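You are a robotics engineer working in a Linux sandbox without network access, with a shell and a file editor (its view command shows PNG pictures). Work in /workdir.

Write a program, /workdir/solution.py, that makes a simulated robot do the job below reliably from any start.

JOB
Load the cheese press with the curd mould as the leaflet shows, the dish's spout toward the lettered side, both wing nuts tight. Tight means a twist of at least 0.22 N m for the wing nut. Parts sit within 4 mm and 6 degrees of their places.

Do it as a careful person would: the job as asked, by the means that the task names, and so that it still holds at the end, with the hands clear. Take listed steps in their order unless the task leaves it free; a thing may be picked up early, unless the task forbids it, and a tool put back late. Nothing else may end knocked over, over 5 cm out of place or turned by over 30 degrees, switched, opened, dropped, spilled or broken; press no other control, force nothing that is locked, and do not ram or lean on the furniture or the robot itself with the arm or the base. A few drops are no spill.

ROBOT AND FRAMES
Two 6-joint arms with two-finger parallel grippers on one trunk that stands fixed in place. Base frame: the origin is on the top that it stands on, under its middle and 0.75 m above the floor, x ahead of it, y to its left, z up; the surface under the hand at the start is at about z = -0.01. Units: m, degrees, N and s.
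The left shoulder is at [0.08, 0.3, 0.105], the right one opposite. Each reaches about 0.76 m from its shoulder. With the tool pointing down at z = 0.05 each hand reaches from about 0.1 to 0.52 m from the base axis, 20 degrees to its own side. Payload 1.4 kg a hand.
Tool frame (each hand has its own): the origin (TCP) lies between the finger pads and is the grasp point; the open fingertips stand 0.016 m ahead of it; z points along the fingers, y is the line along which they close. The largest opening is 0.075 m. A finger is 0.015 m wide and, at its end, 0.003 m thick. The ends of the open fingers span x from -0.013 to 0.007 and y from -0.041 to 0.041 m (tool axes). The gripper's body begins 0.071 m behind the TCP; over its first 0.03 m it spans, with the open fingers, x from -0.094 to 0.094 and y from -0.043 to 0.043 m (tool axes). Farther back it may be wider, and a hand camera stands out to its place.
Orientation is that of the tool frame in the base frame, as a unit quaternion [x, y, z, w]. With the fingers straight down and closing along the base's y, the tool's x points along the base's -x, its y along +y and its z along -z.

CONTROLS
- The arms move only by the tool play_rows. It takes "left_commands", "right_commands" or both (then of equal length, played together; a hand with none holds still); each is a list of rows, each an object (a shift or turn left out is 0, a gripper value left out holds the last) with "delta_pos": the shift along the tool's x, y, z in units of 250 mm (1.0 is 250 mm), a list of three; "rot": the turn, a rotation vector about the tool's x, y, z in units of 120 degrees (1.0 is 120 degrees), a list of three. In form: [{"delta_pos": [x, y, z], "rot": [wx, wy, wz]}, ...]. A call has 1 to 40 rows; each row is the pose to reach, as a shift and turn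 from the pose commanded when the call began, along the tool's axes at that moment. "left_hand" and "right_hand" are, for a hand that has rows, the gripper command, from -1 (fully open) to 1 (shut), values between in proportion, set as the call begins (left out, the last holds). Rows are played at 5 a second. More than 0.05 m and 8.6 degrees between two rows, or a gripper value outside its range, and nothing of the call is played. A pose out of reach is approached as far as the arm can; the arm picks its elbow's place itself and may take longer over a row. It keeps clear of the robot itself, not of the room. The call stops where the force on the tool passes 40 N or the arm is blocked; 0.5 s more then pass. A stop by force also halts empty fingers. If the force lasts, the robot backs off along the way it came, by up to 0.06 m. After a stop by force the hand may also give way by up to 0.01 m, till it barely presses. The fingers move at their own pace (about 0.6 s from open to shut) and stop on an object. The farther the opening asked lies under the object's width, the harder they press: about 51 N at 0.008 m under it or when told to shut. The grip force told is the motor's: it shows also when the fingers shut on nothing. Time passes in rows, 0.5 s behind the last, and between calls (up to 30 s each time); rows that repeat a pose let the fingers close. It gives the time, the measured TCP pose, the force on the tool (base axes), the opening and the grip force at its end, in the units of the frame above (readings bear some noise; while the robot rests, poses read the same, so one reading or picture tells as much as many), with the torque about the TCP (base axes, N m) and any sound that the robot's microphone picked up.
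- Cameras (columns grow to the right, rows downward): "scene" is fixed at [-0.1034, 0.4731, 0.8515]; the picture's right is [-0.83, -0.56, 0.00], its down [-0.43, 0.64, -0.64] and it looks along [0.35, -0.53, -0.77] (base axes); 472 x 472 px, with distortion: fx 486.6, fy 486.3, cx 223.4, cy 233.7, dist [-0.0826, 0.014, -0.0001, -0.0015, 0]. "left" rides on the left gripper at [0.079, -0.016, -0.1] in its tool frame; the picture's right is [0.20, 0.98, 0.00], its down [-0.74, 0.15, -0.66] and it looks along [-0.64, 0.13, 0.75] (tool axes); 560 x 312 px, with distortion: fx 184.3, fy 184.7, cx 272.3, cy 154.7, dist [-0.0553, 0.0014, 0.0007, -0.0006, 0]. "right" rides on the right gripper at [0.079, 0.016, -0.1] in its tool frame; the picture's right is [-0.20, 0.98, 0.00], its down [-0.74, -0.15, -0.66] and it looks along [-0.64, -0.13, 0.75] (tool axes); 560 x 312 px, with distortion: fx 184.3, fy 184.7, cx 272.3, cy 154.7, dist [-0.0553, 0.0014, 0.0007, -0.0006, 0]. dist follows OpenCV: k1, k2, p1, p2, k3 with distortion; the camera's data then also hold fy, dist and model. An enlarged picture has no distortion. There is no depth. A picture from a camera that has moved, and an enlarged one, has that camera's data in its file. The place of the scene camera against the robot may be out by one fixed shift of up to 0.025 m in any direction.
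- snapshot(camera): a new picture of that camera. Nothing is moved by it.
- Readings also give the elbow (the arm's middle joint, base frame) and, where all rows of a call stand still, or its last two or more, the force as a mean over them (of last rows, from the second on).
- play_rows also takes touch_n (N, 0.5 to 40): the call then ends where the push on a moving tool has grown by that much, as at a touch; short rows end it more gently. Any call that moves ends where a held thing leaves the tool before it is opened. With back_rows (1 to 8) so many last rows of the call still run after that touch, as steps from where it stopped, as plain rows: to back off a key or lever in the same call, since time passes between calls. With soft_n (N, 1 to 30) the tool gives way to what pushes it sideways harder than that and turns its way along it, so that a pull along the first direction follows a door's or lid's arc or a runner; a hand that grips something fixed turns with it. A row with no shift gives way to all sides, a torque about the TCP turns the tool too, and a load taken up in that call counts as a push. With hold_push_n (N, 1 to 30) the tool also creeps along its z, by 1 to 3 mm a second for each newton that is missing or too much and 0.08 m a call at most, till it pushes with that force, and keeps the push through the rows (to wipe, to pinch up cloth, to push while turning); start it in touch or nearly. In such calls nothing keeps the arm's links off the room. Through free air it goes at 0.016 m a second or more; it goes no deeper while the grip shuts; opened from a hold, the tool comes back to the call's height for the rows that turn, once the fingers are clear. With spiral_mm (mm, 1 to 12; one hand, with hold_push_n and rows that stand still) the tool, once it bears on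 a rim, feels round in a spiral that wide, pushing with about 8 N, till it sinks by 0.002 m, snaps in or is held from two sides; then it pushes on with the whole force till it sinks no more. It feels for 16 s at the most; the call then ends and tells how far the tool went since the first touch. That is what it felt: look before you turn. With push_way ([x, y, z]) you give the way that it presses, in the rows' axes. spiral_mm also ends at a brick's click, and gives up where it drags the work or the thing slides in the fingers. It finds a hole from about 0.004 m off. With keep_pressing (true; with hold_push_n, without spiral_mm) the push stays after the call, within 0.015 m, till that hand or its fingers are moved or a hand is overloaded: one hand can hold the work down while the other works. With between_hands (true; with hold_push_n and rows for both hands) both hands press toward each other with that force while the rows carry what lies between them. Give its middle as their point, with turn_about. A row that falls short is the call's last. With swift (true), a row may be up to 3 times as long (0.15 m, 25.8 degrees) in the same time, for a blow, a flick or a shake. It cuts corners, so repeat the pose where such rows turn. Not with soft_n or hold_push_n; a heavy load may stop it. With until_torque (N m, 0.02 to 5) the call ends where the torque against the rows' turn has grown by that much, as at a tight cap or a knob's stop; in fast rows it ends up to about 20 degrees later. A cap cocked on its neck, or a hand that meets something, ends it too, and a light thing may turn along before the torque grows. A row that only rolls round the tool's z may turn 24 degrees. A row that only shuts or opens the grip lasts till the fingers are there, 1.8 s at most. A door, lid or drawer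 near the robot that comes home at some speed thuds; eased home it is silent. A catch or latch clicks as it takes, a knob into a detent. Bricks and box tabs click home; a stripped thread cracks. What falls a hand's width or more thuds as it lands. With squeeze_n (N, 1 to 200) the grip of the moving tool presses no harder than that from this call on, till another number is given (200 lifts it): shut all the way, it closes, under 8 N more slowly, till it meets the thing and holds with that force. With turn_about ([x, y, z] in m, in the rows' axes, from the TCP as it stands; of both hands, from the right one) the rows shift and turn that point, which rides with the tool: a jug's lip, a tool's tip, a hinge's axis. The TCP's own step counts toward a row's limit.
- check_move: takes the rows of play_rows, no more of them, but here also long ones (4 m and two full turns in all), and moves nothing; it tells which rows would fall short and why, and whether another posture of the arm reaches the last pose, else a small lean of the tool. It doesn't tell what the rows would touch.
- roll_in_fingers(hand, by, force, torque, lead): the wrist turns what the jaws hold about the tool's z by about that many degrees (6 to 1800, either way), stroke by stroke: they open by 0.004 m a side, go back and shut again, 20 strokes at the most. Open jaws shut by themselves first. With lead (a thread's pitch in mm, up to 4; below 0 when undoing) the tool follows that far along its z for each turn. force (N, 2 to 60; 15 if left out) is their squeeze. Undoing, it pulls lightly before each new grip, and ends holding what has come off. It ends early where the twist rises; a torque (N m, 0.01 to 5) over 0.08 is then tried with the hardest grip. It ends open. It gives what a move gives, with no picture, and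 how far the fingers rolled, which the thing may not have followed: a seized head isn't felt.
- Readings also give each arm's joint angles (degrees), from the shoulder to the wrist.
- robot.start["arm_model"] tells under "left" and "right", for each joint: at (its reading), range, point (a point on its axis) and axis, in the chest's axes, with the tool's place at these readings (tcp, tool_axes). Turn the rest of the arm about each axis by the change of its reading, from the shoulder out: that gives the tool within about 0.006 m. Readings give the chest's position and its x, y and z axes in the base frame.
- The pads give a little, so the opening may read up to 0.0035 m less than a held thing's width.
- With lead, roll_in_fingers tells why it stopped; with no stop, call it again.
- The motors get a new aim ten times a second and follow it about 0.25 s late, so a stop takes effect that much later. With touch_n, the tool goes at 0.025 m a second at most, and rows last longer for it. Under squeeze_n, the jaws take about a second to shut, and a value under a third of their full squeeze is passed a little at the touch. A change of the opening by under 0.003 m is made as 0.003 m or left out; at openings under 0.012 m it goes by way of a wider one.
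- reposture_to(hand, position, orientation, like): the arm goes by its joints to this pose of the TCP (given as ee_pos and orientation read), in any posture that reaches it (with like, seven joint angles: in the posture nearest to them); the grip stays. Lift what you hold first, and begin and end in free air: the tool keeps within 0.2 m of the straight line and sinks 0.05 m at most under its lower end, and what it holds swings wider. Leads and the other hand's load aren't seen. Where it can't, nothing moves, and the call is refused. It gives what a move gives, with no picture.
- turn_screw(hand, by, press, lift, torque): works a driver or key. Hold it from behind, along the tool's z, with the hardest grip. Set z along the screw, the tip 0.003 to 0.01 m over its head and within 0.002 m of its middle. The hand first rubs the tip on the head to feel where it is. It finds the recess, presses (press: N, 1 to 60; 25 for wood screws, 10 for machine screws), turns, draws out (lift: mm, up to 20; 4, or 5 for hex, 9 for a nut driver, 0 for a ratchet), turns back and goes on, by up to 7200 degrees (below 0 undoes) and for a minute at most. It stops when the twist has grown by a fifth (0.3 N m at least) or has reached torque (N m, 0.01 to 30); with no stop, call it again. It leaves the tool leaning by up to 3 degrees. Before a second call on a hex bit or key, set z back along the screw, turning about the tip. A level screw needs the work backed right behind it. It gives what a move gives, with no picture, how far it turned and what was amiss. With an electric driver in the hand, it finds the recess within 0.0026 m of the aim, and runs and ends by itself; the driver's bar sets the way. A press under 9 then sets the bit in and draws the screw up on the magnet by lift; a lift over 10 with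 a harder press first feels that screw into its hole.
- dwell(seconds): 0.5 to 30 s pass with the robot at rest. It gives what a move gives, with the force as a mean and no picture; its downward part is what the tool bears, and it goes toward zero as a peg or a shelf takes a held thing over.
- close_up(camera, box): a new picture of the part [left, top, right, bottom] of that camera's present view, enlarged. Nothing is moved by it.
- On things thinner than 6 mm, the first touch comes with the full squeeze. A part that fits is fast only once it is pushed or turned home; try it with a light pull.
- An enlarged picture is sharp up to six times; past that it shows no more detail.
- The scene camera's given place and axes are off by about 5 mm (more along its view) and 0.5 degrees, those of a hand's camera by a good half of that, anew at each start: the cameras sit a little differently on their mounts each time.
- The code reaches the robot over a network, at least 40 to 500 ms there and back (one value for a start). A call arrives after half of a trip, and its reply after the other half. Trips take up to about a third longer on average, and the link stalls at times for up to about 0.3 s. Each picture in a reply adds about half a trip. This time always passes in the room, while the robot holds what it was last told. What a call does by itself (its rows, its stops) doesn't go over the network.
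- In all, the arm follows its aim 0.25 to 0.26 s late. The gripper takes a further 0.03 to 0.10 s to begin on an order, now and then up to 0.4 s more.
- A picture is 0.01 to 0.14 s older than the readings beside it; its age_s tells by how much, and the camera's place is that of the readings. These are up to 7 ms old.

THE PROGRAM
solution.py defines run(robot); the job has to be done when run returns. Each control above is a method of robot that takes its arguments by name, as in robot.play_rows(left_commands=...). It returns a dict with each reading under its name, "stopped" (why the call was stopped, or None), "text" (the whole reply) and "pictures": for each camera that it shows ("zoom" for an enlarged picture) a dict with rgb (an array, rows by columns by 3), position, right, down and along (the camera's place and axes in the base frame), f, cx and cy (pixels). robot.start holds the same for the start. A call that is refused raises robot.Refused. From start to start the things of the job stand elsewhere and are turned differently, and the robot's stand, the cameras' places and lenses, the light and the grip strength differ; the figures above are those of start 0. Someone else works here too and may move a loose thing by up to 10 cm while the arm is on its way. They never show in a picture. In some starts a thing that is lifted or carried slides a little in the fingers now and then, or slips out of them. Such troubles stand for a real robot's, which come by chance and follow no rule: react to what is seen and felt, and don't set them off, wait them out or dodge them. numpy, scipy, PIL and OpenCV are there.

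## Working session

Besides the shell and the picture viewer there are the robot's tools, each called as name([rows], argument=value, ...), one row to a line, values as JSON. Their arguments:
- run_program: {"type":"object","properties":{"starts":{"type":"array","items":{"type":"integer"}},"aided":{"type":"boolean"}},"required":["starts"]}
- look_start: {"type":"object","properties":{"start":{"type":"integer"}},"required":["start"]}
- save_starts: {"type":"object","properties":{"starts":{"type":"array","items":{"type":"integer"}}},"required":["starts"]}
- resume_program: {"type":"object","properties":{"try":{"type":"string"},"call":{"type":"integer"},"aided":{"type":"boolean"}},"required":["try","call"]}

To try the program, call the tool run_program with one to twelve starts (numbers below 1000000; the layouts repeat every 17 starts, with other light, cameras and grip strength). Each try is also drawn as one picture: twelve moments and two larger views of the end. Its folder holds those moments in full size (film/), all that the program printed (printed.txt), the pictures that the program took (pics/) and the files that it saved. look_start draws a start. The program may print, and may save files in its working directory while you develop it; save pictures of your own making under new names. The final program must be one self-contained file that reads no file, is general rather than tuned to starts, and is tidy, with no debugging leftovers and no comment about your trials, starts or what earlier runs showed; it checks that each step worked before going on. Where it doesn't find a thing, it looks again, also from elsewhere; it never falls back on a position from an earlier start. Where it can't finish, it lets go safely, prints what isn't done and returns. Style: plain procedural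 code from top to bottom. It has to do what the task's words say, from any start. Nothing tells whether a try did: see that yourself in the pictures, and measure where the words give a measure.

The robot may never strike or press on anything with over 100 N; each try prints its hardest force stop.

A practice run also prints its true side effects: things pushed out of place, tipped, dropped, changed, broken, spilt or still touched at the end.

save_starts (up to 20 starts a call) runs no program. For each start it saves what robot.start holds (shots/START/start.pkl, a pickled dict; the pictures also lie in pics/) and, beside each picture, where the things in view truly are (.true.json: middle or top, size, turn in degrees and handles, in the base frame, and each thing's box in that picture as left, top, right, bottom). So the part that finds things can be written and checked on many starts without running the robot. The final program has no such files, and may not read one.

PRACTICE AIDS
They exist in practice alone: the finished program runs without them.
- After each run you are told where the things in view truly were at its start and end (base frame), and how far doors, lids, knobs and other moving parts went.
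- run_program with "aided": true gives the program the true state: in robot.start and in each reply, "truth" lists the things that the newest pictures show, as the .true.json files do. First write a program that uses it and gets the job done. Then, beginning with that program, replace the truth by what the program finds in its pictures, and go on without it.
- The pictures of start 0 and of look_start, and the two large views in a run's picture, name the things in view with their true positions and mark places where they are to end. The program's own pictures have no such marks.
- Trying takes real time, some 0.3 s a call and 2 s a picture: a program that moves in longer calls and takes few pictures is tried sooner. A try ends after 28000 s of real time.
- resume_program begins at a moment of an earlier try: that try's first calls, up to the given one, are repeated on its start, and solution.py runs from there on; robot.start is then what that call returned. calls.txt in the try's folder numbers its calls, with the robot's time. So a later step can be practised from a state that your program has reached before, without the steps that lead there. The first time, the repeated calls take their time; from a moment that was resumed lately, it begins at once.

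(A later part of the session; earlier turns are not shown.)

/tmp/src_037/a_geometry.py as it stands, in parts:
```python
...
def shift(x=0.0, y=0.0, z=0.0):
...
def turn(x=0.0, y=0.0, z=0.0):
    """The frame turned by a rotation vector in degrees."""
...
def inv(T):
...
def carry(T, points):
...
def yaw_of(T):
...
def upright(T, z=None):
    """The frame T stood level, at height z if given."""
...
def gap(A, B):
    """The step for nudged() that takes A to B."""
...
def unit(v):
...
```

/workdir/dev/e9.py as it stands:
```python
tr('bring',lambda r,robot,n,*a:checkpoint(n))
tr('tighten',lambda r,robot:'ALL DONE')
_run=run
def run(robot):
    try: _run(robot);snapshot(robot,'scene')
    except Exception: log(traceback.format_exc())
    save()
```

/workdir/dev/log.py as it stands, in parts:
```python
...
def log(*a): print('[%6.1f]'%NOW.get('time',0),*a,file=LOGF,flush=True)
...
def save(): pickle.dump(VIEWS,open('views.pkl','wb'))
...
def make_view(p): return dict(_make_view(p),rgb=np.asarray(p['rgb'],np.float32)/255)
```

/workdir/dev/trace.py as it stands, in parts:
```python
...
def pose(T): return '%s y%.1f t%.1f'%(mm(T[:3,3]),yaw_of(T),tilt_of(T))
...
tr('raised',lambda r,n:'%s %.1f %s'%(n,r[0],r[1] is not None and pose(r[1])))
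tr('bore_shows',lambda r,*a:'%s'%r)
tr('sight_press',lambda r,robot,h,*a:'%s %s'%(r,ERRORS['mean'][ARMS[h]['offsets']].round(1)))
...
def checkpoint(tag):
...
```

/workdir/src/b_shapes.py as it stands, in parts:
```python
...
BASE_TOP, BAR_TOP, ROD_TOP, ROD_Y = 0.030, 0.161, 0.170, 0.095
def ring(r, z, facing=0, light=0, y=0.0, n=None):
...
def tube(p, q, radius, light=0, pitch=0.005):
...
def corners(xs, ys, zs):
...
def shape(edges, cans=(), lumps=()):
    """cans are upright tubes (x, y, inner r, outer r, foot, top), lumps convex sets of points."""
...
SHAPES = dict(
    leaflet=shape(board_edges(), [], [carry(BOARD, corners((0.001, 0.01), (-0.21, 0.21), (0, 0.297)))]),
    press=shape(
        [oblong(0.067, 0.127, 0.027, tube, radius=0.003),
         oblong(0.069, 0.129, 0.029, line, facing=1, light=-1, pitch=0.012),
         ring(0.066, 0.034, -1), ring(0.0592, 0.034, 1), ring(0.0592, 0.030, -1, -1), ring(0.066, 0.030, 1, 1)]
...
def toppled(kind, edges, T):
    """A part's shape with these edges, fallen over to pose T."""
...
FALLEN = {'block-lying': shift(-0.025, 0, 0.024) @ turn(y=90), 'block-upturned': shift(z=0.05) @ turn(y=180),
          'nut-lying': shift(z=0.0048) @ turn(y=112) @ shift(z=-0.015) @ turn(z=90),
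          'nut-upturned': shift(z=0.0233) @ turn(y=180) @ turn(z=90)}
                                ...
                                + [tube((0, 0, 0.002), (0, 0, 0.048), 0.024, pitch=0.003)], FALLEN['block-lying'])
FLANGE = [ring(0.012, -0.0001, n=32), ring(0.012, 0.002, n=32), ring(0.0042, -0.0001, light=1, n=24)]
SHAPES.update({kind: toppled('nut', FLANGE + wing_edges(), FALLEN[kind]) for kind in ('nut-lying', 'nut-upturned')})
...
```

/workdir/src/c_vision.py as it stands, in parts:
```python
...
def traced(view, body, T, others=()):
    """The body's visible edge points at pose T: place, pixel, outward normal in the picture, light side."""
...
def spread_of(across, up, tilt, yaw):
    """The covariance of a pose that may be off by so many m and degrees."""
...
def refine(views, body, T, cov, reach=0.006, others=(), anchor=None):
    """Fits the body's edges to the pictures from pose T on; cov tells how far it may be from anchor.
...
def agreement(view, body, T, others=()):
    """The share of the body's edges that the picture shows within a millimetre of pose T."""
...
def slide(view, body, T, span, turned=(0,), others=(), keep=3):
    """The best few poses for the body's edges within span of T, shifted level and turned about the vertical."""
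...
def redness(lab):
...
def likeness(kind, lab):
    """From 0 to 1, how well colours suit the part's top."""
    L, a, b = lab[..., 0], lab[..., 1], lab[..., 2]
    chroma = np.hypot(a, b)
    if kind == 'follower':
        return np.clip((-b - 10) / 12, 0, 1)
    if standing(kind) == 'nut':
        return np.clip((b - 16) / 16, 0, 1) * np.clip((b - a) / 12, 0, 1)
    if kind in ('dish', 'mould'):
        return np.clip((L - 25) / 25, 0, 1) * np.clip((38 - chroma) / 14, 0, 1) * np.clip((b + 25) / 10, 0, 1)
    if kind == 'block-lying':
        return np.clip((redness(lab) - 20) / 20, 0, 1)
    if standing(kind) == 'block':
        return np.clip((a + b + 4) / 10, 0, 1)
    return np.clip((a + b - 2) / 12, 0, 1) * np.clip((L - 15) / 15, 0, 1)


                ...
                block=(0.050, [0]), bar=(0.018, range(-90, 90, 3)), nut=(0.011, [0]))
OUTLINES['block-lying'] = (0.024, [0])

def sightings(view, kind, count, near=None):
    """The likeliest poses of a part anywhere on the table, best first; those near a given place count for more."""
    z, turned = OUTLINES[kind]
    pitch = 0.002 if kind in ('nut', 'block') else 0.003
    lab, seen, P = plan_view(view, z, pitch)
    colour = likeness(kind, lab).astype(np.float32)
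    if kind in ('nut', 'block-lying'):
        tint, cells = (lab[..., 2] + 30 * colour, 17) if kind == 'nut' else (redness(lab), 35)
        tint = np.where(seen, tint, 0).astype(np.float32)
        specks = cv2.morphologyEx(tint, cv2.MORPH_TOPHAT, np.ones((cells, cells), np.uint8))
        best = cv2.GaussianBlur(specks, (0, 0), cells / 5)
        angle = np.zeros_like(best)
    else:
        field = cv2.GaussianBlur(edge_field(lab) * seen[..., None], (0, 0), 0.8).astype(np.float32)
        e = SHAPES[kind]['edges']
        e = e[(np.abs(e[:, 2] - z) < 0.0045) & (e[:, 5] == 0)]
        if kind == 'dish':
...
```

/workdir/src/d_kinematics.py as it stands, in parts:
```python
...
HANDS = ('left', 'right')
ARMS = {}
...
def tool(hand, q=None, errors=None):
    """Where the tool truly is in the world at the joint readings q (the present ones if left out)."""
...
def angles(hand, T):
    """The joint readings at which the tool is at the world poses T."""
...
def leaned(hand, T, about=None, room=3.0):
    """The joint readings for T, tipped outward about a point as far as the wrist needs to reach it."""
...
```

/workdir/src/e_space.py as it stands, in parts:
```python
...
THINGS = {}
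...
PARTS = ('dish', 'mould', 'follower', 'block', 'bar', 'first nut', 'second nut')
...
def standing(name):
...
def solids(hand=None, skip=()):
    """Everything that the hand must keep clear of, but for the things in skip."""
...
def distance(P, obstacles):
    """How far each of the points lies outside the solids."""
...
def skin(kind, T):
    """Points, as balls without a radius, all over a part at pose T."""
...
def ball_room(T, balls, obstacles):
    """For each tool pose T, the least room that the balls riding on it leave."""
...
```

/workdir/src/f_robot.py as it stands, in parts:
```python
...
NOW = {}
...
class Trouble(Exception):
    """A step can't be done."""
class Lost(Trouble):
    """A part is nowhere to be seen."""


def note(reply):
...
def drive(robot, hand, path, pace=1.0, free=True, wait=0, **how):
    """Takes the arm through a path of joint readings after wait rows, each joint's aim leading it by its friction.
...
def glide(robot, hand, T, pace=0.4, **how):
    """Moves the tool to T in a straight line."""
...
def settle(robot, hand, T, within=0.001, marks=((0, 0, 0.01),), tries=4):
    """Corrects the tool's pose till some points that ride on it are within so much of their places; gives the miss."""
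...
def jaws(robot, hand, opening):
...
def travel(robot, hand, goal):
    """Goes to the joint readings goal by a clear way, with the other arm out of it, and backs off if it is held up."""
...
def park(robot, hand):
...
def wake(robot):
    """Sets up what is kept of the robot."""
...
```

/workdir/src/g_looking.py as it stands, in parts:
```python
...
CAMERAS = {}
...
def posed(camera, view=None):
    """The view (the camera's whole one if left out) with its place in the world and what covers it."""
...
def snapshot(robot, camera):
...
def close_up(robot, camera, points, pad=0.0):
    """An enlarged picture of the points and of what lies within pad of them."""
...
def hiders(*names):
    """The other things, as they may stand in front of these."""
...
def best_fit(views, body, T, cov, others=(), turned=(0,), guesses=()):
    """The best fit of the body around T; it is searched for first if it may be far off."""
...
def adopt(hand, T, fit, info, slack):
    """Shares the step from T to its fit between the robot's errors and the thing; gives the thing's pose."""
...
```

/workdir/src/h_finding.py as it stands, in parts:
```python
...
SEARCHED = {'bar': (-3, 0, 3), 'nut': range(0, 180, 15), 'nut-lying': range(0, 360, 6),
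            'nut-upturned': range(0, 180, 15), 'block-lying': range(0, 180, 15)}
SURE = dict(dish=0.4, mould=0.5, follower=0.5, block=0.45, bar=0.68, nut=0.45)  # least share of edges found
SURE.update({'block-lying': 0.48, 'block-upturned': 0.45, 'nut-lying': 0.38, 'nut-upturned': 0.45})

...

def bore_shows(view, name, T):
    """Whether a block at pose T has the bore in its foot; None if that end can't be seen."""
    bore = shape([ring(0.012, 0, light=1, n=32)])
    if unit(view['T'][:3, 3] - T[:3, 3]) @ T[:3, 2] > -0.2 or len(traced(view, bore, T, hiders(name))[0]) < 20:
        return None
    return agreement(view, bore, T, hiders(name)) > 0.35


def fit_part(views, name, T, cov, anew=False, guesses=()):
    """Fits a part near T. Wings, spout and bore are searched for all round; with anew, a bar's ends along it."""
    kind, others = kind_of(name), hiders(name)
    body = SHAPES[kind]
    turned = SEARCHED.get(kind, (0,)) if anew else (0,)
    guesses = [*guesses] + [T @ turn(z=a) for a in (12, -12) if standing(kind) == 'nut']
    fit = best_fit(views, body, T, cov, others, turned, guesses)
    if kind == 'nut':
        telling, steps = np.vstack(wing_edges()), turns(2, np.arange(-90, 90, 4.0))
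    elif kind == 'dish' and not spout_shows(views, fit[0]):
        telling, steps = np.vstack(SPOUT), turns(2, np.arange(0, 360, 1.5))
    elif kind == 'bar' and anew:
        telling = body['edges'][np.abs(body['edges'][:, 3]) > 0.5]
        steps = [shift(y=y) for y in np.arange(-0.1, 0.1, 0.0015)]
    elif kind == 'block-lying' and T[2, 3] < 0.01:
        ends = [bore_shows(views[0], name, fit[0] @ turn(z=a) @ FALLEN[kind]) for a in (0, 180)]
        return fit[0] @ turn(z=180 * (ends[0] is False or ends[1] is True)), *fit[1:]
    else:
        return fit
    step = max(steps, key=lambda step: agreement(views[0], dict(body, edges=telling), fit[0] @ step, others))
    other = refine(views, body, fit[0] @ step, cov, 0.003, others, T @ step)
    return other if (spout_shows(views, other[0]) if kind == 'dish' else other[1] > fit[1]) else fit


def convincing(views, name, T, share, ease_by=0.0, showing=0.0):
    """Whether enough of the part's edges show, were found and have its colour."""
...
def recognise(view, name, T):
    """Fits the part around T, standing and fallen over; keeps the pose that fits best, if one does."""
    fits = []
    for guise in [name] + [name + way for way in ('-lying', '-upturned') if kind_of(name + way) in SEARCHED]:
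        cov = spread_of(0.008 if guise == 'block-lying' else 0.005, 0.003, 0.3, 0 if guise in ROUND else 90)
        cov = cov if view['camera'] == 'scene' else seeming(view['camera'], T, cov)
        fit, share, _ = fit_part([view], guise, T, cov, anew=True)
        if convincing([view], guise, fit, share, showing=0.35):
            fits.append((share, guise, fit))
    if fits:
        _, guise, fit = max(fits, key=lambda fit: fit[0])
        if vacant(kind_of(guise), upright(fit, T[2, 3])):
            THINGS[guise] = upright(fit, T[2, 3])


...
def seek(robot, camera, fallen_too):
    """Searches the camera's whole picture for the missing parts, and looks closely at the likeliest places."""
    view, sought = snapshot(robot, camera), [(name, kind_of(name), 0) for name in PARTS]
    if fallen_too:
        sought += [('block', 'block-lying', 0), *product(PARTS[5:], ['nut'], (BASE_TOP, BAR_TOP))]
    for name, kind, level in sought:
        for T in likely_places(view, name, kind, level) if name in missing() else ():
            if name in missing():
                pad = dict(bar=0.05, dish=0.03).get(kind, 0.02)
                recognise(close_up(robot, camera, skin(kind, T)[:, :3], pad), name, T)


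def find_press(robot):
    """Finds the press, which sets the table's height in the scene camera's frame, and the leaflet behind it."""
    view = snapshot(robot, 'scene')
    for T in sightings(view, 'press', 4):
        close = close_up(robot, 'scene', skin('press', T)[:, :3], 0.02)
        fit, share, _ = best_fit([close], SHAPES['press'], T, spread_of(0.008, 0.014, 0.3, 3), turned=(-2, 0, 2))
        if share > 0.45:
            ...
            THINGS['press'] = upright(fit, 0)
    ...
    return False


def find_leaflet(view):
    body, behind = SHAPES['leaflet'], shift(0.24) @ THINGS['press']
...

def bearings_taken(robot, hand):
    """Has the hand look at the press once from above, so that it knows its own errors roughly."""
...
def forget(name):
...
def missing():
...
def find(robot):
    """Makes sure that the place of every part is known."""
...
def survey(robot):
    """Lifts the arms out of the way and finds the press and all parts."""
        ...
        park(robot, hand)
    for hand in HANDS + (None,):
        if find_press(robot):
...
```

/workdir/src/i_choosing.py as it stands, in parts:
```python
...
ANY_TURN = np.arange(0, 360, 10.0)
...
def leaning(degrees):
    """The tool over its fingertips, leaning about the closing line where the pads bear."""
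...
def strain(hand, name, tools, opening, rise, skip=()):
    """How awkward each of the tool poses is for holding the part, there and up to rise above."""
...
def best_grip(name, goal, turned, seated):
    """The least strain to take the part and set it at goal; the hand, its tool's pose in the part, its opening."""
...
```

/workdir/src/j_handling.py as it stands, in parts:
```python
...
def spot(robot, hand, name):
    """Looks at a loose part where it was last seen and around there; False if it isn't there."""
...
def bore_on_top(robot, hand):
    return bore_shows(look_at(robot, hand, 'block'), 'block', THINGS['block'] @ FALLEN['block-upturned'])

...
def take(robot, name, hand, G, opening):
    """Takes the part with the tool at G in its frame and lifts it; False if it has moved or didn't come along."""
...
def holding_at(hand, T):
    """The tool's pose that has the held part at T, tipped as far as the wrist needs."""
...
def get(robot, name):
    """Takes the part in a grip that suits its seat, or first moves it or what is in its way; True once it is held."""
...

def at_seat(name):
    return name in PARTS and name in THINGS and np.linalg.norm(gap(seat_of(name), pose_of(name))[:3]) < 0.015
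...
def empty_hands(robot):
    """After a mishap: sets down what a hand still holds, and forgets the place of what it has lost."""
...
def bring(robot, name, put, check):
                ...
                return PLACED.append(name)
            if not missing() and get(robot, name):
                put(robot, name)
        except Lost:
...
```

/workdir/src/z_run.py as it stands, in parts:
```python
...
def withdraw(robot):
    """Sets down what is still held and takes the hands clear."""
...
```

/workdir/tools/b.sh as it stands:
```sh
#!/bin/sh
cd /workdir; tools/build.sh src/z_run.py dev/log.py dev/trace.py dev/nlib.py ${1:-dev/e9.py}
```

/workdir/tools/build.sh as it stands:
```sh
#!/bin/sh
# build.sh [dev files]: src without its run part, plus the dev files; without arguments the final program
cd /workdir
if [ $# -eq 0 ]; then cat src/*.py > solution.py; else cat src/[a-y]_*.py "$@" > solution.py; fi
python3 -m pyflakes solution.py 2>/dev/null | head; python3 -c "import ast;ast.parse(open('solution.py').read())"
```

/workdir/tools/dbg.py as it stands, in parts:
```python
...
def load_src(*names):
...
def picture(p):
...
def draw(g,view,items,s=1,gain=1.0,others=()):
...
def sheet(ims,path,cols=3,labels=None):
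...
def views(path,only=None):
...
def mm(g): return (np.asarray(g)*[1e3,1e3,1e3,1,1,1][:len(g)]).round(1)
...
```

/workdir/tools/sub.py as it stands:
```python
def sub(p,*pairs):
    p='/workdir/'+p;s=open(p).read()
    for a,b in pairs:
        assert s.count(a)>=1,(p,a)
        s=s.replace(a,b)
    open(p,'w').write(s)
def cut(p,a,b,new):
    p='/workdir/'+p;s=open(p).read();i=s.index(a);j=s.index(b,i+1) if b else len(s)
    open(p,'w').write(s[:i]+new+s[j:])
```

View /tmp/a.png

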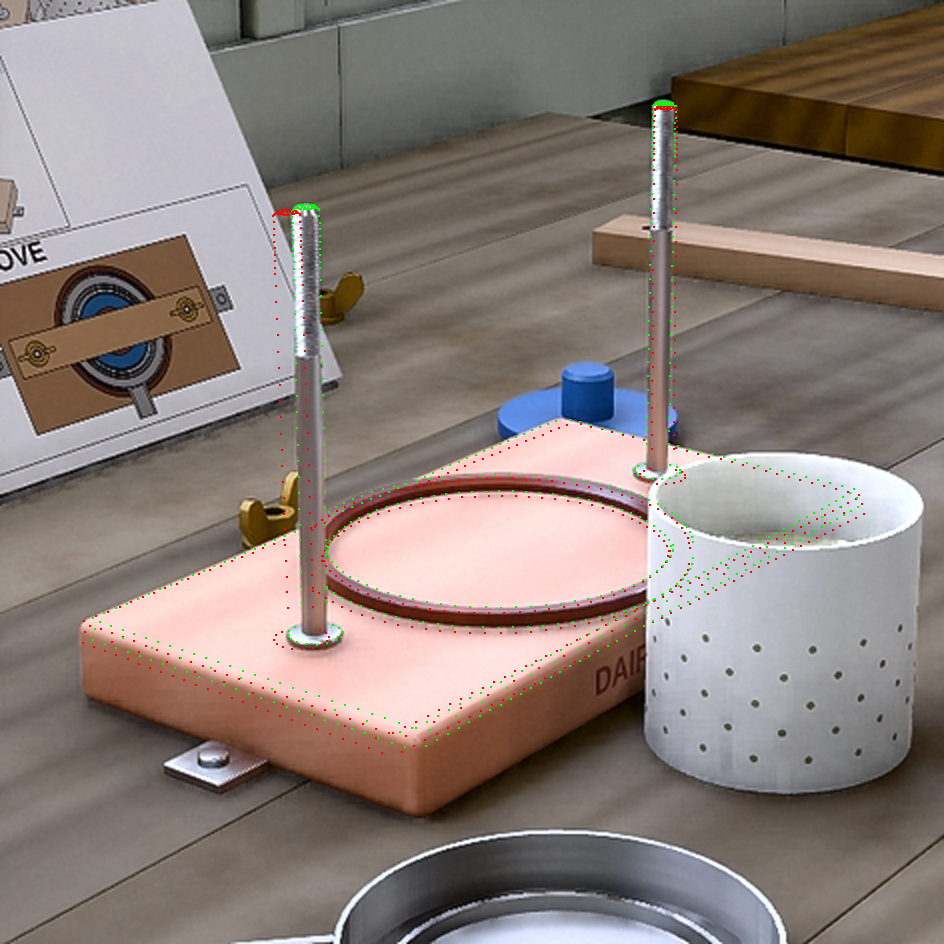

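```bash
cd /workdir && cat > /tmp/tp.py <<'E'
import sys,re;sys.path.insert(0,'/workdir/tools')
from dbg import *
g=load_src();globals().update({k:v for k,v in g.items() if k not in('mm',)})
R={}
for r in sorted(glob.glob('/workdir/runs/0[23]*_start*')):
    P=sorted(glob.glob(r+'/pics/*.png'))
    if len(P)>8 and 'scene' in P[3] and 'zoom' in P[4]: R[int(r.split('start')[1])]=P
tr=[];fa=[];lf=[]
for s,P in sorted(R.items()):
    view=make_view(picture(P[3]));close=make_view(picture(P[4]))
    S=sightings(view,'press',4)
    f=lambda v,T:best_fit([v],SHAPES['press'],T,spread_of(0.008,0.014,0.3,3),turned=(-2,0,2))
    fit,sh,_=f(close,S[0]);tr.append((round(sh,2),s))
    if s==69: print('69 false',[round(f(make_view(picture(P[4+k])),S[k])[1],2) for k in (1,2,3)])
    fa+=[(round(f(view,T)[1],2),s) for T in S[1:]]
    THINGS.clear();THINGS['press']=upright(fit,0);v=dict(view,T=shift(z=-fit[2,3])@view['T'])
    body, behind = SHAPES['leaflet'], shift(0.24) @ THINGS['press']
    fits = [refine([v], body, seed, spread_of(0.02, 0.004, 1, 4), 0.02) for seed in slide(v, body, behind, 0.2, range(-20, 21, 4), keep=6)]
    b=max(fits,key=lambda f:f[1]);lf.append((s%17,s,round(b[1],2),mm(b[0][:2,3]).round().tolist(),round(yaw_of(b[0]))))
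print(len(tr),sorted(tr)[:12]);print(sorted(fa)[-10:])
for k in range(17): print([l[1:] for l in lf if l[0]==k])
E
python3 /tmp/tp.py
```

```text
69 false [0.22, 0.23, 0.15]
72 [(0.13, 49), (0.15, 60), (0.17, 40), (0.2, 30), (0.33, 27), (0.36, 56), (0.44, 69), (0.46, 52), (0.48, 16), (0.51, 31), (0.51, 35), (0.51, 66)]
[(0.63, 8), (0.63, 21), (0.64, 12), (0.64, 38), (0.65, 3), (0.66, 24), (0.66, 72), (0.67, 6), (0.7, 0), (0.7, 48)]
[(0, 0.81, [453.0, -100.0], 5), (17, 0.79, [442.0, -66.0], 6), (34, 0.78, [451.0, -73.0], 5), (51, 0.76, [478.0, -99.0], 5), (68, 0.8, [462.0, -98.0], 5)]
[(1, 0.81, [555.0, 290.0], -6), (18, 0.77, [558.0, 307.0], -6), (35, 0.77, [555.0, 274.0], -7), (52, 0.79, [554.0, 264.0], -6), (69, 0.79, [556.0, 277.0], -5)]
[(2, 0.75, [496.0, 195.0], 12), (19, 0.78, [499.0, 203.0], 12), (36, 0.81, [495.0, 179.0], 12), (53, 0.64, [504.0, 209.0], 13), (70, 0.79, [521.0, 218.0], 13)]
[(3, 0.8, [554.0, -327.0], 0), (20, 0.81, [520.0, -316.0], 0), (37, 0.8, [520.0, -324.0], 0), (54, 0.82, [526.0, -319.0], 1), (71, 0.83, [506.0, -324.0], 0)]
[(4, 0.83, [545.0, -92.0], 1), (21, 0.81, [560.0, -110.0], 0), (38, 0.85, [553.0, -72.0], 0), (55, 0.78, [567.0, -86.0], 1), (72, 0.79, [567.0, -103.0], 1)]
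[(5, 0.79, [531.0, 355.0], 0), (22, 0.68, [497.0, 382.0], 1), (39, 0.75, [517.0, 378.0], 0), (56, 0.74, [516.0, 361.0], -1)]
[(6, 0.82, [535.0, -113.0], -13), (23, 0.77, [530.0, -108.0], -12), (40, 0.61, [199.0, 586.0], 86), (57, 0.81, [555.0, -83.0], -12)]
[(7, 0.81, [524.0, -73.0], 5), (24, 0.78, [519.0, -66.0], 5), (41, 0.76, [520.0, -58.0], 5), (58, 0.79, [513.0, -46.0], 5)]
[(8, 0.79, [531.0, 55.0], -5), (25, 0.81, [559.0, 9.0], -6), (42, 0.77, [553.0, 50.0], -6), (59, 0.82, [572.0, 52.0], -5)]
[(9, 0.75, [519.0, 198.0], 14), (26, 0.83, [502.0, 187.0], 14), (43, 0.77, [512.0, 186.0], 14), (60, 0.35, [238.0, -645.0], 15)]
[(27, 0.55, [546.0, -57.0], -9), (44, 0.8, [573.0, -9.0], -8), (61, 0.76, [550.0, -15.0], -8)]
[(11, 0.74, [558.0, 65.0], -2), (28, 0.82, [572.0, 68.0], -3), (45, 0.75, [562.0, 43.0], -2), (62, 0.82, [529.0, 45.0], -2)]
[(12, 0.82, [540.0, 109.0], -4), (29, 0.83, [535.0, 104.0], -4), (46, 0.8, [544.0, 92.0], -4), (63, 0.77, [530.0, 130.0], -3)]
[(13, 0.78, [558.0, 114.0], 1), (30, 0.42, [806.0, -186.0], 2), (47, 0.81, [548.0, 87.0], 1), (64, 0.82, [545.0, 98.0], 1)]
[(14, 0.82, [530.0, -54.0], 3), (31, 0.73, [514.0, -73.0], 4), (48, 0.85, [533.0, -68.0], 3), (65, 0.81, [510.0, -68.0], 3)]
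[(15, 0.76, [581.0, 104.0], 0), (32, 0.82, [591.0, 104.0], 0), (49, 0.35, [504.0, 876.0], -113), (66, 0.85, [607.0, 98.0], 1)]
[(16, 0.78, [571.0, 49.0], 3), (33, 0.79, [544.0, 36.0], 3), (50, 0.81, [570.0, 37.0], 3), (67, 0.83, [564.0, 33.0], 3)]
```

```bash
cd /workdir && cat > /tmp/tp2.py <<'E'
import sys,re;sys.path.insert(0,'/workdir/tools')
from dbg import *
g=load_src();globals().update({k:v for k,v in g.items() if k not in('mm',)})
R={}
for r in sorted(glob.glob('/workdir/runs/0[23]*_start*')):
    P=sorted(glob.glob(r+'/pics/*.png'))
    if len(P)>8 and 'scene' in P[3] and 'zoom' in P[4]: R[int(r.split('start')[1])]=P
ims=[]
for s in (49,60,40,30,27,56):
    P=R[s];print(s,P[0].split('/')[3],[p.split('_')[-1][0] for p in P[3:16]])
    p=picture(P[3]);view=dict(make_view(p),rgb=p['rgb']/255)
    S=sightings(view,'press',4)
    f=lambda v,T:best_fit([v],SHAPES['press'],T,spread_of(0.008,0.014,0.3,3),turned=(-2,0,2))
    for k,T in enumerate(S):
        if 'zoom' not in P[4+k]: break
        fit,sh,_=f(make_view(picture(P[4+k])),T);print('  ',mm(T[:2,3]),round(yaw_of(T)),round(sh,2),mm(fit[:3,3]),round(yaw_of(fit),1))
    ims.append(draw(g,view,[('press',S[0])]))
sheet(ims,'/tmp/a.png',3,(49,60,40,30,27,56))
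E
python3 /tmp/tp2.py
```

```text
49 034_start49 ['s', 'z', 'z', 'z', 'z', 's', 'z', 'z', 'z', 'z', 's', 'z', 's']
   [ 69. 856.] -90 0.13 [ 72.3 852.6  -0.9] -90.6
   [618.  -5.] 2 0.16 [635.    9.   -8.5] 2.9
   [195. 847.] -18 0.12 [194.  852.6  -7.8] -16.3
   [ -6. 859.] -2 0.12 [ -3.9 859.    0. ] -0.5
60 037_start60 ['s', 'z', 'z', 'z', 'z', 's', 'z', 's', 'z', 'z', 'z', 'z', 'z']
   [  60. -446.] 6 0.15 [  67.  -458.   -10.6] 6.8
   [  66. -512.] 6 0.13 [  71.  -515.9   -2.8] 6.5
   [ 345. -410.] 6 0.09 [ 340.5 -410.7    0.4] 6.3
   [ 633. -440.] -82 0.14 [ 633.2 -437.5   -0.3] -83.7
40 036_start40 ['s', 'z', 'z', 'z', 'z', 's', 'z', 's', 'z', 'z', 'z', 'z', 'z']
   [129. 808.] 86 0.17 [113.9 809.2  -4.4] 85.9
   [342. 793.] 86 0.16 [340.8 794.5  -1. ] 85.9
   [198. 802.] 86 0.16 [188.9 804.5  -2.7] 86.0
   [612.  -5.] -14 0.21 [614.5 -10.3   0.3] -12.9
30 033_start30 ['s', 'z', 'z', 'z', 'z', 's', 'z', 'z', 'z', 'z', 's', 'z', 's']
   [585. -17.] 2 0.2 [595.1 -11.6 -13.1] 0.7
   [ 195. -866.] -90 0.11 [ 191.8 -873.4    7.7] -88.7
   [ 144. -866.] -90 0.12 [ 146.9 -867.4  -10.3] -88.7
   [135. 829.] -18 0.12 [136.2 833.9  -1.6] -16.5
27 027_start27 ['s', 'z', 's', 'z', 'z', 'z', 'z', 'z', 'z', 'z', 'z', 'z', 'z']
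   [264. -89.] -6 0.33 [280.3 -79.8 -10.3] -4.1
56 037_start56 ['s', 'z', 'z', 'z', 'z', 's', 'z', 's', 'z', 'z', 'z', 'z', 'z']
   [279. 301.] -6 0.36 [288.9 310.8  -9.3] -7.2
   [282. 232.] -34 0.13 [300.9 238.6 -19.7] -33.3
   [561. 283.] -50 0.1 [557.2 297.7  -4.1] -48.2
   [255. 190.] -34 0.14 [255.8 183.8   6.5] -33.3
```

View /tmp/a.png

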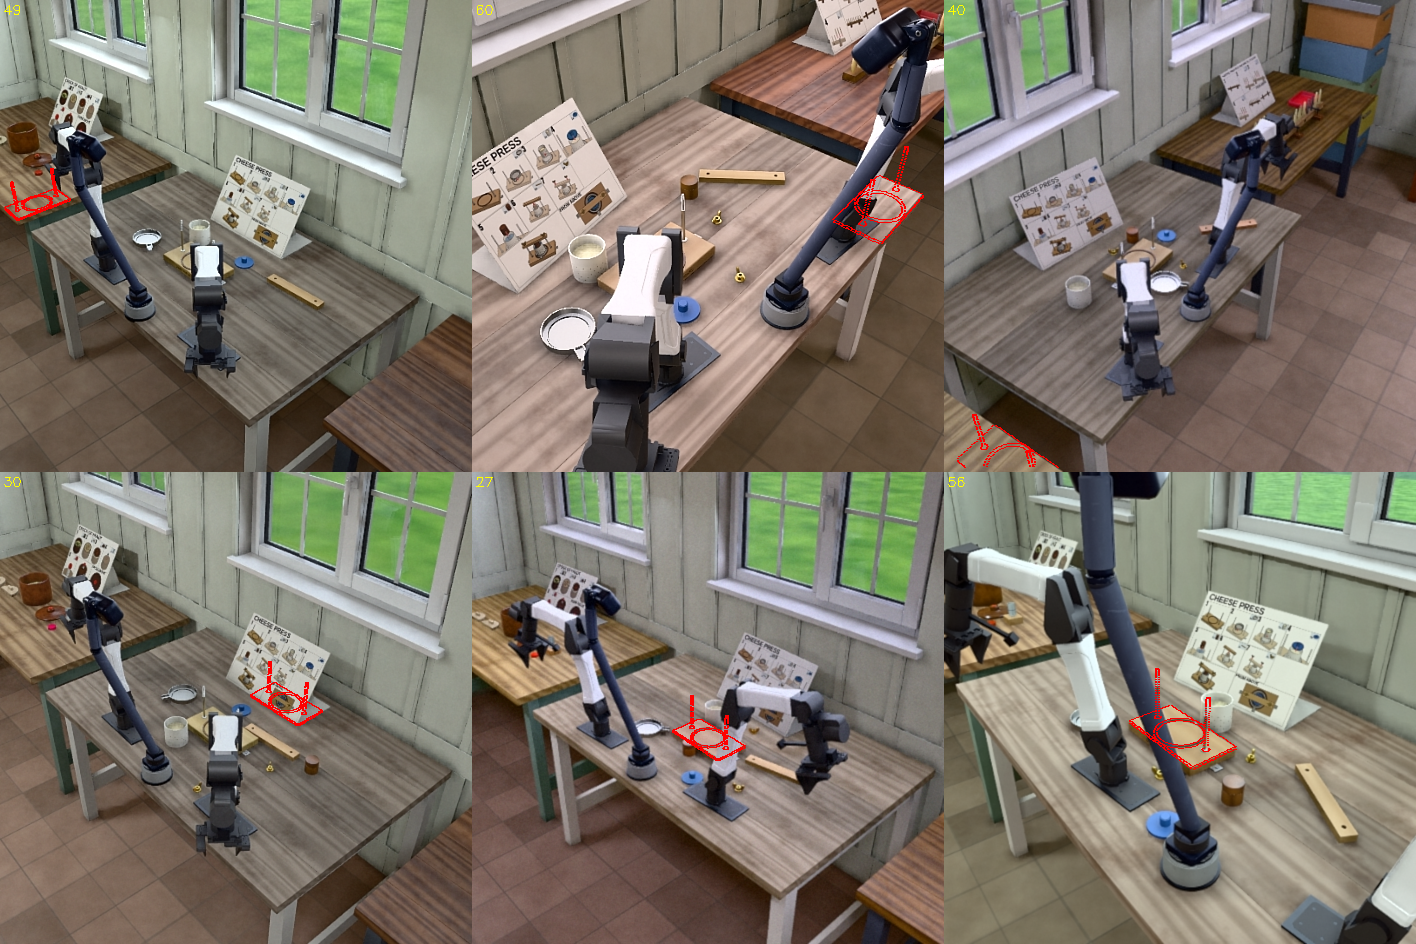

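```bash
cd /workdir && python3 - <<'E'
import sys;sys.path.insert(0,'tools')
from sub import *
cut('src/h_finding.py','def find_press(robot):','def find_leaflet(view):','''def find_press(robot, camera):
    """Finds the press, which shows the table's height against the camera, and the leaflet behind it."""
    view, body = snapshot(robot, camera), SHAPES['press']
    cov = spread_of(0.008, 0.014, 0.3 if camera == 'scene' else 3, 3)
    for T in sightings(view, 'press', 4):
        close = close_up(robot, camera, skin('press', T)[:, :3], 0.02)
        fit, share, info = best_fit([close], body, T, cov, turned=(-2, 0, 2))
        if share > 0.36 and len(traced(close, body, fit)[0]) > 0.35 * len(body['edges']):
            CAMERAS['scene']['T'] = shift(z=-fit[2, 3]) @ CAMERAS['scene']['T']
            if camera != 'scene':
                fit = adopt(camera, upright(fit, 0), fit, info, spread_of(0.1, 0, 0, 20))
            THINGS['press'] = upright(fit, 0)
            find_leaflet(posed(camera, view))
            return True
    return False


''')
cut('src/h_finding.py',"    for hand in HANDS + (None,):",None,'''    if find_press(robot, 'scene'):
        return find(robot)
    for swing, hand in product((-20, 45, 5), HANDS):
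        travel(robot, hand, np.r_[swing, ARMS[hand]['rest'][1:]])
        if find_press(robot, 'scene') or swing > 0 and find_press(robot, hand):
            return find(robot)
    raise Trouble('the press is nowhere to be seen')
''')
E
tail -22 src/h_finding.py; grep -H "TROUBLE.*slipped\|left the tool" runs/02[4-9]*/log.txt runs/03*/log.txt | grep -v steady | sed 's/runs.//; s/.log.txt//; s/note STOP stopped in//' | cut -c1-100; ls -d runs/02[4-9]* runs/03* | wc -l
```

```text
    """Makes sure that the place of every part is known."""
    for fallen_too in (any(name in LAST_SEEN for name in missing()), True):
        if missing():
            look_around(robot, fallen_too)
    if missing():
        raise Lost(f'the {missing()[0]} is nowhere to be seen')


def survey(robot):
    """Lifts the arms out of the way and finds the press and all parts."""
    for hand, arm in ARMS.items():
        drive(robot, hand, [leaned(hand, shift(z=z) @ tool(hand)) for z in (0.03, 0.06, 0.09, 0.12)], 1.3)
    for hand, arm in ARMS.items():
        arm['rest'] = resting_place(hand)
        park(robot, hand)
    if find_press(robot, 'scene'):
        return find(robot)
    for swing, hand in product((-20, 45, 5), HANDS):
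        travel(robot, hand, np.r_[swing, ARMS[hand]['rest'][1:]])
        if find_press(robot, 'scene') or swing > 0 and find_press(robot, hand):
            return find(robot)
    raise Trouble('the press is nowhere to be seen')
024_start12:[ 178.9]   row 4 (left hand): the held thing left the tool; the commanded pose is now th
024_start16:[ 438.6]    row 9 (left hand): the held thing left the tool; the commanded pose is now t
027_start11:[  97.2]     row 7 (left hand): the held thing left the tool; the commanded pose is now 
027_start11:[1128.1]     row 5 (right hand): the held thing left the tool; the commanded pose is now
027_start11:[1129.9] TROUBLE the second nut has slipped out
027_start16:[ 326.0]    row 5 (right hand): the held thing left the tool; the commanded pose is now 
027_start17:[ 542.5]     row 9 (right hand): the held thing left the tool; the commanded pose is now
027_start24:[ 254.2]     row 8 (right hand): the held thing left the tool; the commanded pose is now
031_start2:[ 237.0]    row 9 (left hand): the held thing left the tool; the commanded pose is now th
032_start18:[ 300.9]    row 8 (left hand): the held thing left the tool; the commanded pose is now t
032_start18:[ 343.5]     row 7 (left hand): the held thing left the tool; the commanded pose is now 
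032_start18:[ 748.2]    row 7 (right hand): the held thing left the tool; the commanded pose is now 
032_start19:[ 523.1]     row 8 (right hand): the held thing left the tool; the commanded pose is now
032_start21:[ 420.8]    row 4 (right hand): the held thing left the tool; the commanded pose is now 
032_start26:[ 450.3]     row 9 (right hand): the held thing left the tool; the commanded pose is now
032_start31:[ 974.8] TROUBLE the bar has slipped
034_start21:[ 141.7]     row 9 (right hand): the held thing left the tool; the commanded pose is now
034_start31:[ 636.5] TROUBLE the bar has slipped
034_start36:[1113.0]     row 9 (right hand): the held thing left the tool; the commanded pose is now
034_start36:[1133.5] TROUBLE the second nut has slipped
034_start40:[ 805.8]     row 12 (right hand): the held thing left the tool; the commanded pose is no
034_start40:[ 833.9] TROUBLE the first nut has slipped
034_start45:[ 348.4] TROUBLE the follower has slipped
034_start45:[ 474.5] TROUBLE the follower has slipped
036_start36:[  86.4] TROUBLE the dish has slipped
036_start39:[ 102.8]    row 5 (left hand): the held thing left the tool; the commanded pose is now t
036_start39:[ 104.5] TROUBLE the dish has slipped out
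036_start43:[  70.4]     row 9 (left hand): the held thing left the tool; the commanded pose is now 
036_start43:[  72.2] TROUBLE the dish has slipped out
036_start45:[ 672.9] TROUBLE the first nut has slipped
036_start45:[ 682.8]    row 14 (right hand): the held thing left the tool; the commanded pose is now
036_start45:[ 684.6] TROUBLE the first nut has slipped out
036_start47:[ 279.0]    row 5 (left hand): the held thing left the tool; the commanded pose is now t
036_start47:[ 280.9] TROUBLE the follower has slipped out
036_start47:[1422.4]     row 8 (right hand): the held thing left the tool; the commanded pose is now
036_start47:[1424.4] TROUBLE the second nut has slipped out
036_start47:[1485.2]     row 5 (right hand): the held thing left the tool; the commanded pose is now
036_start47:[1487.1] TROUBLE the second nut has slipped out
037_start54:[ 181.6]     row 7 (right hand): the held thing left the tool; the commanded pose is now
037_start54:[ 183.1] TROUBLE the mould has slipped out
125
```

```bash
cd /workdir && python3 - <<'E'
import sys;sys.path.insert(0,'tools')
from sub import *
sub('src/b_shapes.py',
("""          'nut-lying': shift(z=0.0048)""","""          'mould-lying': shift(-0.04, 0, 0.0425) @ turn(y=90),
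          'nut-lying': shift(z=0.0048)"""),
("""FLANGE = [""","""SHAPES['mould-lying'] = toppled('mould', [ring(0.0425, z) for z in (-0.0001, 0.08)]
                                + [tube((0, 0, 0.002), (0, 0, 0.078), 0.0425, pitch=0.003)], FALLEN['mould-lying'])
FLANGE = ["""))
sub('src/c_vision.py',("    if kind in ('dish', 'mould'):","    if standing(kind) in ('dish', 'mould'):"),
("OUTLINES['block-lying'] = (0.024, [0])","OUTLINES.update({'block-lying': (0.024, [0]), 'mould-lying': (0.0425, [0])})"),
("""    if kind in ('nut', 'block-lying'):
        tint, cells = (lab[..., 2] + 30 * colour, 17) if kind == 'nut' else (redness(lab), 35)
""","""    blots = {'nut': (lab[..., 2] + 30 * colour, 17), 'block-lying': (redness(lab), 35),
             'mould-lying': (lab[..., 0] - redness(lab), 45)}
    if kind in blots:
        tint, cells = blots[kind]
"""))
sub('src/h_finding.py',
("'block-lying': range(0, 180, 15)}","'block-lying': range(0, 180, 15), 'mould-lying': range(0, 180, 10)}"),
("'nut-upturned': 0.45})","""'nut-upturned': 0.45, 'mould-lying': 0.45})
# The edge by which a part's hollow end is known, and which way that end faces.
HOLLOW = dict(block=(shape([ring(0.012, 0, light=1, n=32)]), -1),
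              mould=(dict(SHAPES['mould'], edges=ring(0.04, 0.054, n=100)), 1))"""),
("""    elif kind == 'block-lying' and T[2, 3] < 0.01:
        ends = [bore_shows(views[0], name, fit[0] @ turn(z=a) @ FALLEN[kind]) for a in (0, 180)]
        return fit[0] @ turn(z=180 * (ends[0] is False or ends[1] is True)), *fit[1:]
""","""    elif kind in ('block-lying', 'mould-lying') and T[2, 3] < 0.01:
        ends = [hollow_shows(views[0], name, fit[0] @ turn(z=a) @ FALLEN[kind]) for a in (0, 180)]
        share = 0.0 if anew and kind == 'mould-lying' and ends == [None, None] else fit[1]
        return fit[0] @ turn(z=180 * (ends[0] is False or ends[1] is True)), share, fit[2]
"""),
("""        cov = spread_of(0.008 if guise == 'block-lying' else 0.005, 0.003,""","""        across = {'block-lying': 0.008, 'mould-lying': 0.015}.get(guise, 0.005)
        cov = spread_of(across, 0.003,"""),
("""        sought += [('block', 'block-lying', 0), *product(PARTS[5:], ['nut'], (BASE_TOP, BAR_TOP))]""",
"""        sought += [(name, name + '-lying', 0) for name in ('block', 'mould')]
        sought += product(PARTS[5:], ['nut'], (BASE_TOP, BAR_TOP))"""),
("Wings, spout and bore are searched","Wings, spout and hollows are searched"))
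cut('src/h_finding.py','def bore_shows(','def fit_part(','''def hollow_shows(view, name, T):
    """Whether a block at pose T shows the bore in its foot, or a mould its curd; None if that end can't be seen."""
    edge, facing = HOLLOW[standing(name)]
    if facing * unit(view['T'][:3, 3] - T[:3, 3]) @ T[:3, 2] < 0.2 or len(traced(view, edge, T, hiders(name))[0]) < 20:
        return None
    return agreement(view, edge, T, hiders(name)) > 0.35


''')
sub('src/j_handling.py',("return bore_shows(","return hollow_shows("),
("def at_seat(name):",'''def tip_up(robot):
    """Stands the lying mould on its foot by pushing the top of its rim over with the shut fingertips."""
    name = 'mould-lying'
    if distance(carry(THINGS[name], [(-0.0825, 0, 0.02)]), solids(skip=[name, 'table']))[0] < 0.025:
        raise Lost('the mould has fallen over, with no room to stand it up')
    arc = [carry(shift(-0.04, 0, -0.014) @ turn(y=-angle), (0.08, 0, 0.085)) for angle in range(0, 56, 5)]
    tips = np.array([shift(*tip) for tip in (arc[0] + (0.02, 0, 0.05), arc[0] + (0.02, 0, 0), *arc)])
    leans = corners(range(-20, 41, 10), range(-40, 41, 10), range(-90, 91, 30))
    paths = np.array([tips @ turn(y=a) @ turn(x=b) @ turn(z=c) @ leaning(0) for a, b, c in leans])
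    poor = np.sum(((leans - (15, 0, 0)) / (25, 30, 120)) ** 2, 1)
    totals = {hand: strain(hand, name, THINGS[name] @ paths[:, 1::3], 0, 0.05).max(1) + poor for hand in HANDS}
    hand = min(HANDS, key=lambda hand: totals[hand].min())
    path = paths[np.argmin(totals[hand])]
    if totals[hand].min() > 40:
        raise Lost('the mould has rolled out of reach')
    bearings_taken(robot, hand)
    jaws(robot, hand, 0)
    travel(robot, hand, angles(hand, THINGS[name] @ path[0]))
    was = THINGS[name]
    if spot(robot, hand, name) and abs(gap(was, THINGS[name])[5]) < 10:
        for T in path[:2]:
            settle(robot, hand, THINGS[name] @ T, 0.002, tries=2)
        drive(robot, hand, [leaned(hand, THINGS[name] @ T) for T in path[2:]], 0.15, free=False)
        glide(robot, hand, shift(z=0.03) @ tool(hand))
    THINGS['mould'] = THINGS.pop(name) @ shift(-0.0825)
    park(robot, hand)
    forget('mould')


def at_seat(name):'''),
("""            if not missing() and get(robot, name):
""","""            if 'mould-lying' in THINGS:
                tip_up(robot)
            elif not missing() and get(robot, name):
"""))
sub('src/f_robot.py',('"""A part is nowhere to be seen."""','"""A part is out of sight or out of reach for good."""'))
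sub('dev/trace.py',("tr('bore_shows',lambda r,*a:'%s'%r)","tr('hollow_shows',lambda r,v,n,T:None if r is None else '%s %.2f'%(r,agreement(v,HOLLOW[standing(n)][0],T,hiders(n))))\ntr('tip_up',lambda r,robot:'done')\ntr('find_press',lambda r,robot,c:'%s %s %s'%(c,r,[(k,pose(T)) for k,T in THINGS.items()]))"))
E
cat > /tmp/t67.py <<'E'
import sys,time;sys.path.insert(0,'/workdir/tools')
from dbg import *
g=load_src();globals().update({k:v for k,v in g.items() if k not in('mm',)})
r='/workdir/runs/038_start67/pics/'
mv=lambda n:(lambda p:dict(make_view(p),rgb=p['rgb']/255,camera='scene'))(picture(r+n+'.png'))
v=mv('009_scene');T=sightings(v,'press',1)[0]
fit,share,_=best_fit([mv('010_zoom')],SHAPES['press'],T,spread_of(0.008,0.014,0.3,3),turned=(-2,0,2));print(share,len(traced(mv('010_zoom'),SHAPES['press'],fit)[0])/len(SHAPES['press']['edges']))
fix=lambda v:dict(v,T=shift(z=-fit[2,3])@v['T'])
view=fix(mv('113_scene'));close=fix(mv('114_zoom'))
for k in('mould','mould-lying'): print(k,[mm(T[:2,3]).tolist() for T in sightings(view,k,6,np.array([.45,.06,0]))])
ims=[]
for k in('mould','mould-lying'):
    T=min(sightings(view,k,6,np.array([.45,.06,0])),key=lambda T:np.linalg.norm(T[:2,3]-(.533,.076)))
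    t=time.time();f,sh,_=fit_part([close],'mould-lying',T,spread_of(.015,.003,.3,90),anew=True)
    print(sh,mm(f[:3,3]),yaw_of(f),convincing([close],'mould-lying',f,sh,showing=.35),agreement(close,HOLLOW['mould'][0],f@FALLEN['mould-lying']),time.time()-t)
    ims.append(draw(g,close,[('mould-lying',f),(HOLLOW['mould'][0],f@FALLEN['mould-lying'])]))
sheet(ims,'/tmp/a.png',2)
E
python3 /tmp/t67.py
```

```text
0.6364792592405971 0.605543710021322
mould [[282.0, -17.0], [519.0, 64.0], [546.0, 154.0], [309.0, 64.0], [312.0, -98.0], [495.0, 139.0]]
mould-lying [[549.0, 82.0], [525.0, 55.0], [582.0, 94.0], [561.0, 49.0], [309.0, 19.0], [555.0, 118.0]]
0.7331178259299411 [544.5  73.5 -11.6] -86.28815943177472 True 0.36439357828946667 0.25478386878967285
0.7384315516183516 [544.9  73.9 -12.1] -86.29146732494037 True 0.3672197579806783 0.25353193283081055
```

View /tmp/a.png

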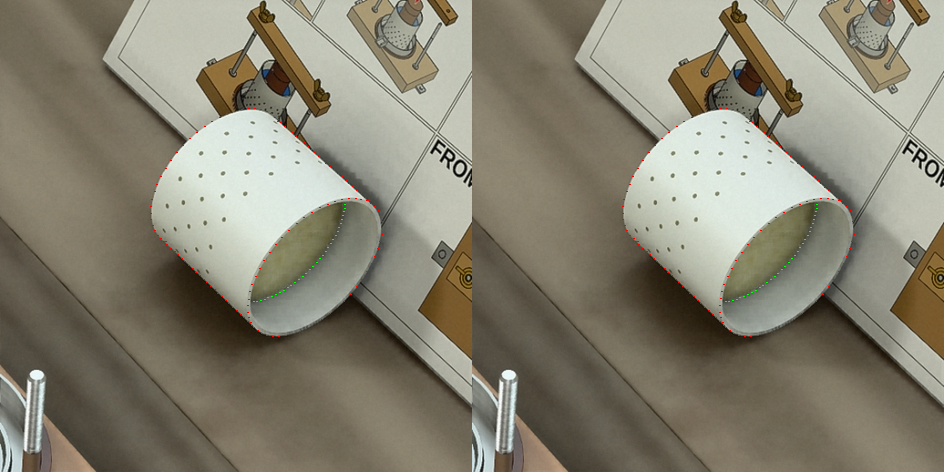

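```bash
cd /workdir && cat > dev/d5.py <<'E'
_fp=find_press
def mould_truth(): return [(t['tilt'],t['centre'],t['yaw']) for t in NOW['truth'] if 'mould' in t['name']]
def run(robot):
    global find_press
    try:
        rng=np.random.default_rng(int(abs(robot.start['pictures']['scene']['position'][2])*1e4))
        if rng.random()<.4: log('NO SCENE PRESS');find_press=lambda robot,c:c!='scene' and _fp(robot,c)
        wake(robot);survey(robot);name='mould'
        for k in range(3):
            try:
                for _ in range(3):
                    find(robot)
                    if 'mould-lying' in THINGS: tip_up(robot);snapshot(robot,'scene');log('TIPPED',mould_truth())
                if k==2: break
                for _ in range(3):
                    find(robot);c,hand,G,o=best_grip(name,THINGS[name],ANY_TURN,False)
                    bearings_taken(robot,hand);jaws(robot,hand,o)
                    if take(robot,name,hand,G,o): break
                else: break
                home=THINGS[name];O=[]
                for _ in range(1500):
                    T=shift(*home[:2,3]+rng.normal(0,.05,2),.065)@turn(z=rng.uniform(0,360))@turn(y=62)@turn(z=rng.uniform(0,360))
                    O.append(T)
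                O=np.array(O);c=strain(hand,name,O@inv(ARMS[hand]['hold']),.06,.03)+50*(ball_room(O,skin(name,np.eye(4)),solids(skip=[name,'table']))<.02)
                T=O[np.argmin(c+rng.uniform(0,3,len(c)))];log('DROPAT',pose(T))
                travel(robot,hand,angles(hand,holding_at(hand,T)))
                ARMS[hand].update(load=None,sag=ARMS[hand]['light']);jaws(robot,hand,.05)
                glide(robot,hand,tool(hand)@shift(z=-.04));glide(robot,hand,shift(z=.05)@tool(hand))
                THINGS[name]=upright(T,0);forget(name);park(robot,hand)
                note(robot.dwell(seconds=10));snapshot(robot,'scene');log('DROP',mould_truth());checkpoint('drop%d'%k)
            except Lost: break
            except Trouble: empty_hands(robot)
        withdraw(robot);snapshot(robot,'scene');log('AFTER',mould_truth())
    except Exception: log(traceback.format_exc())
    save()
E
tools/b.sh dev/d5.py
```

```text
(no output)
```

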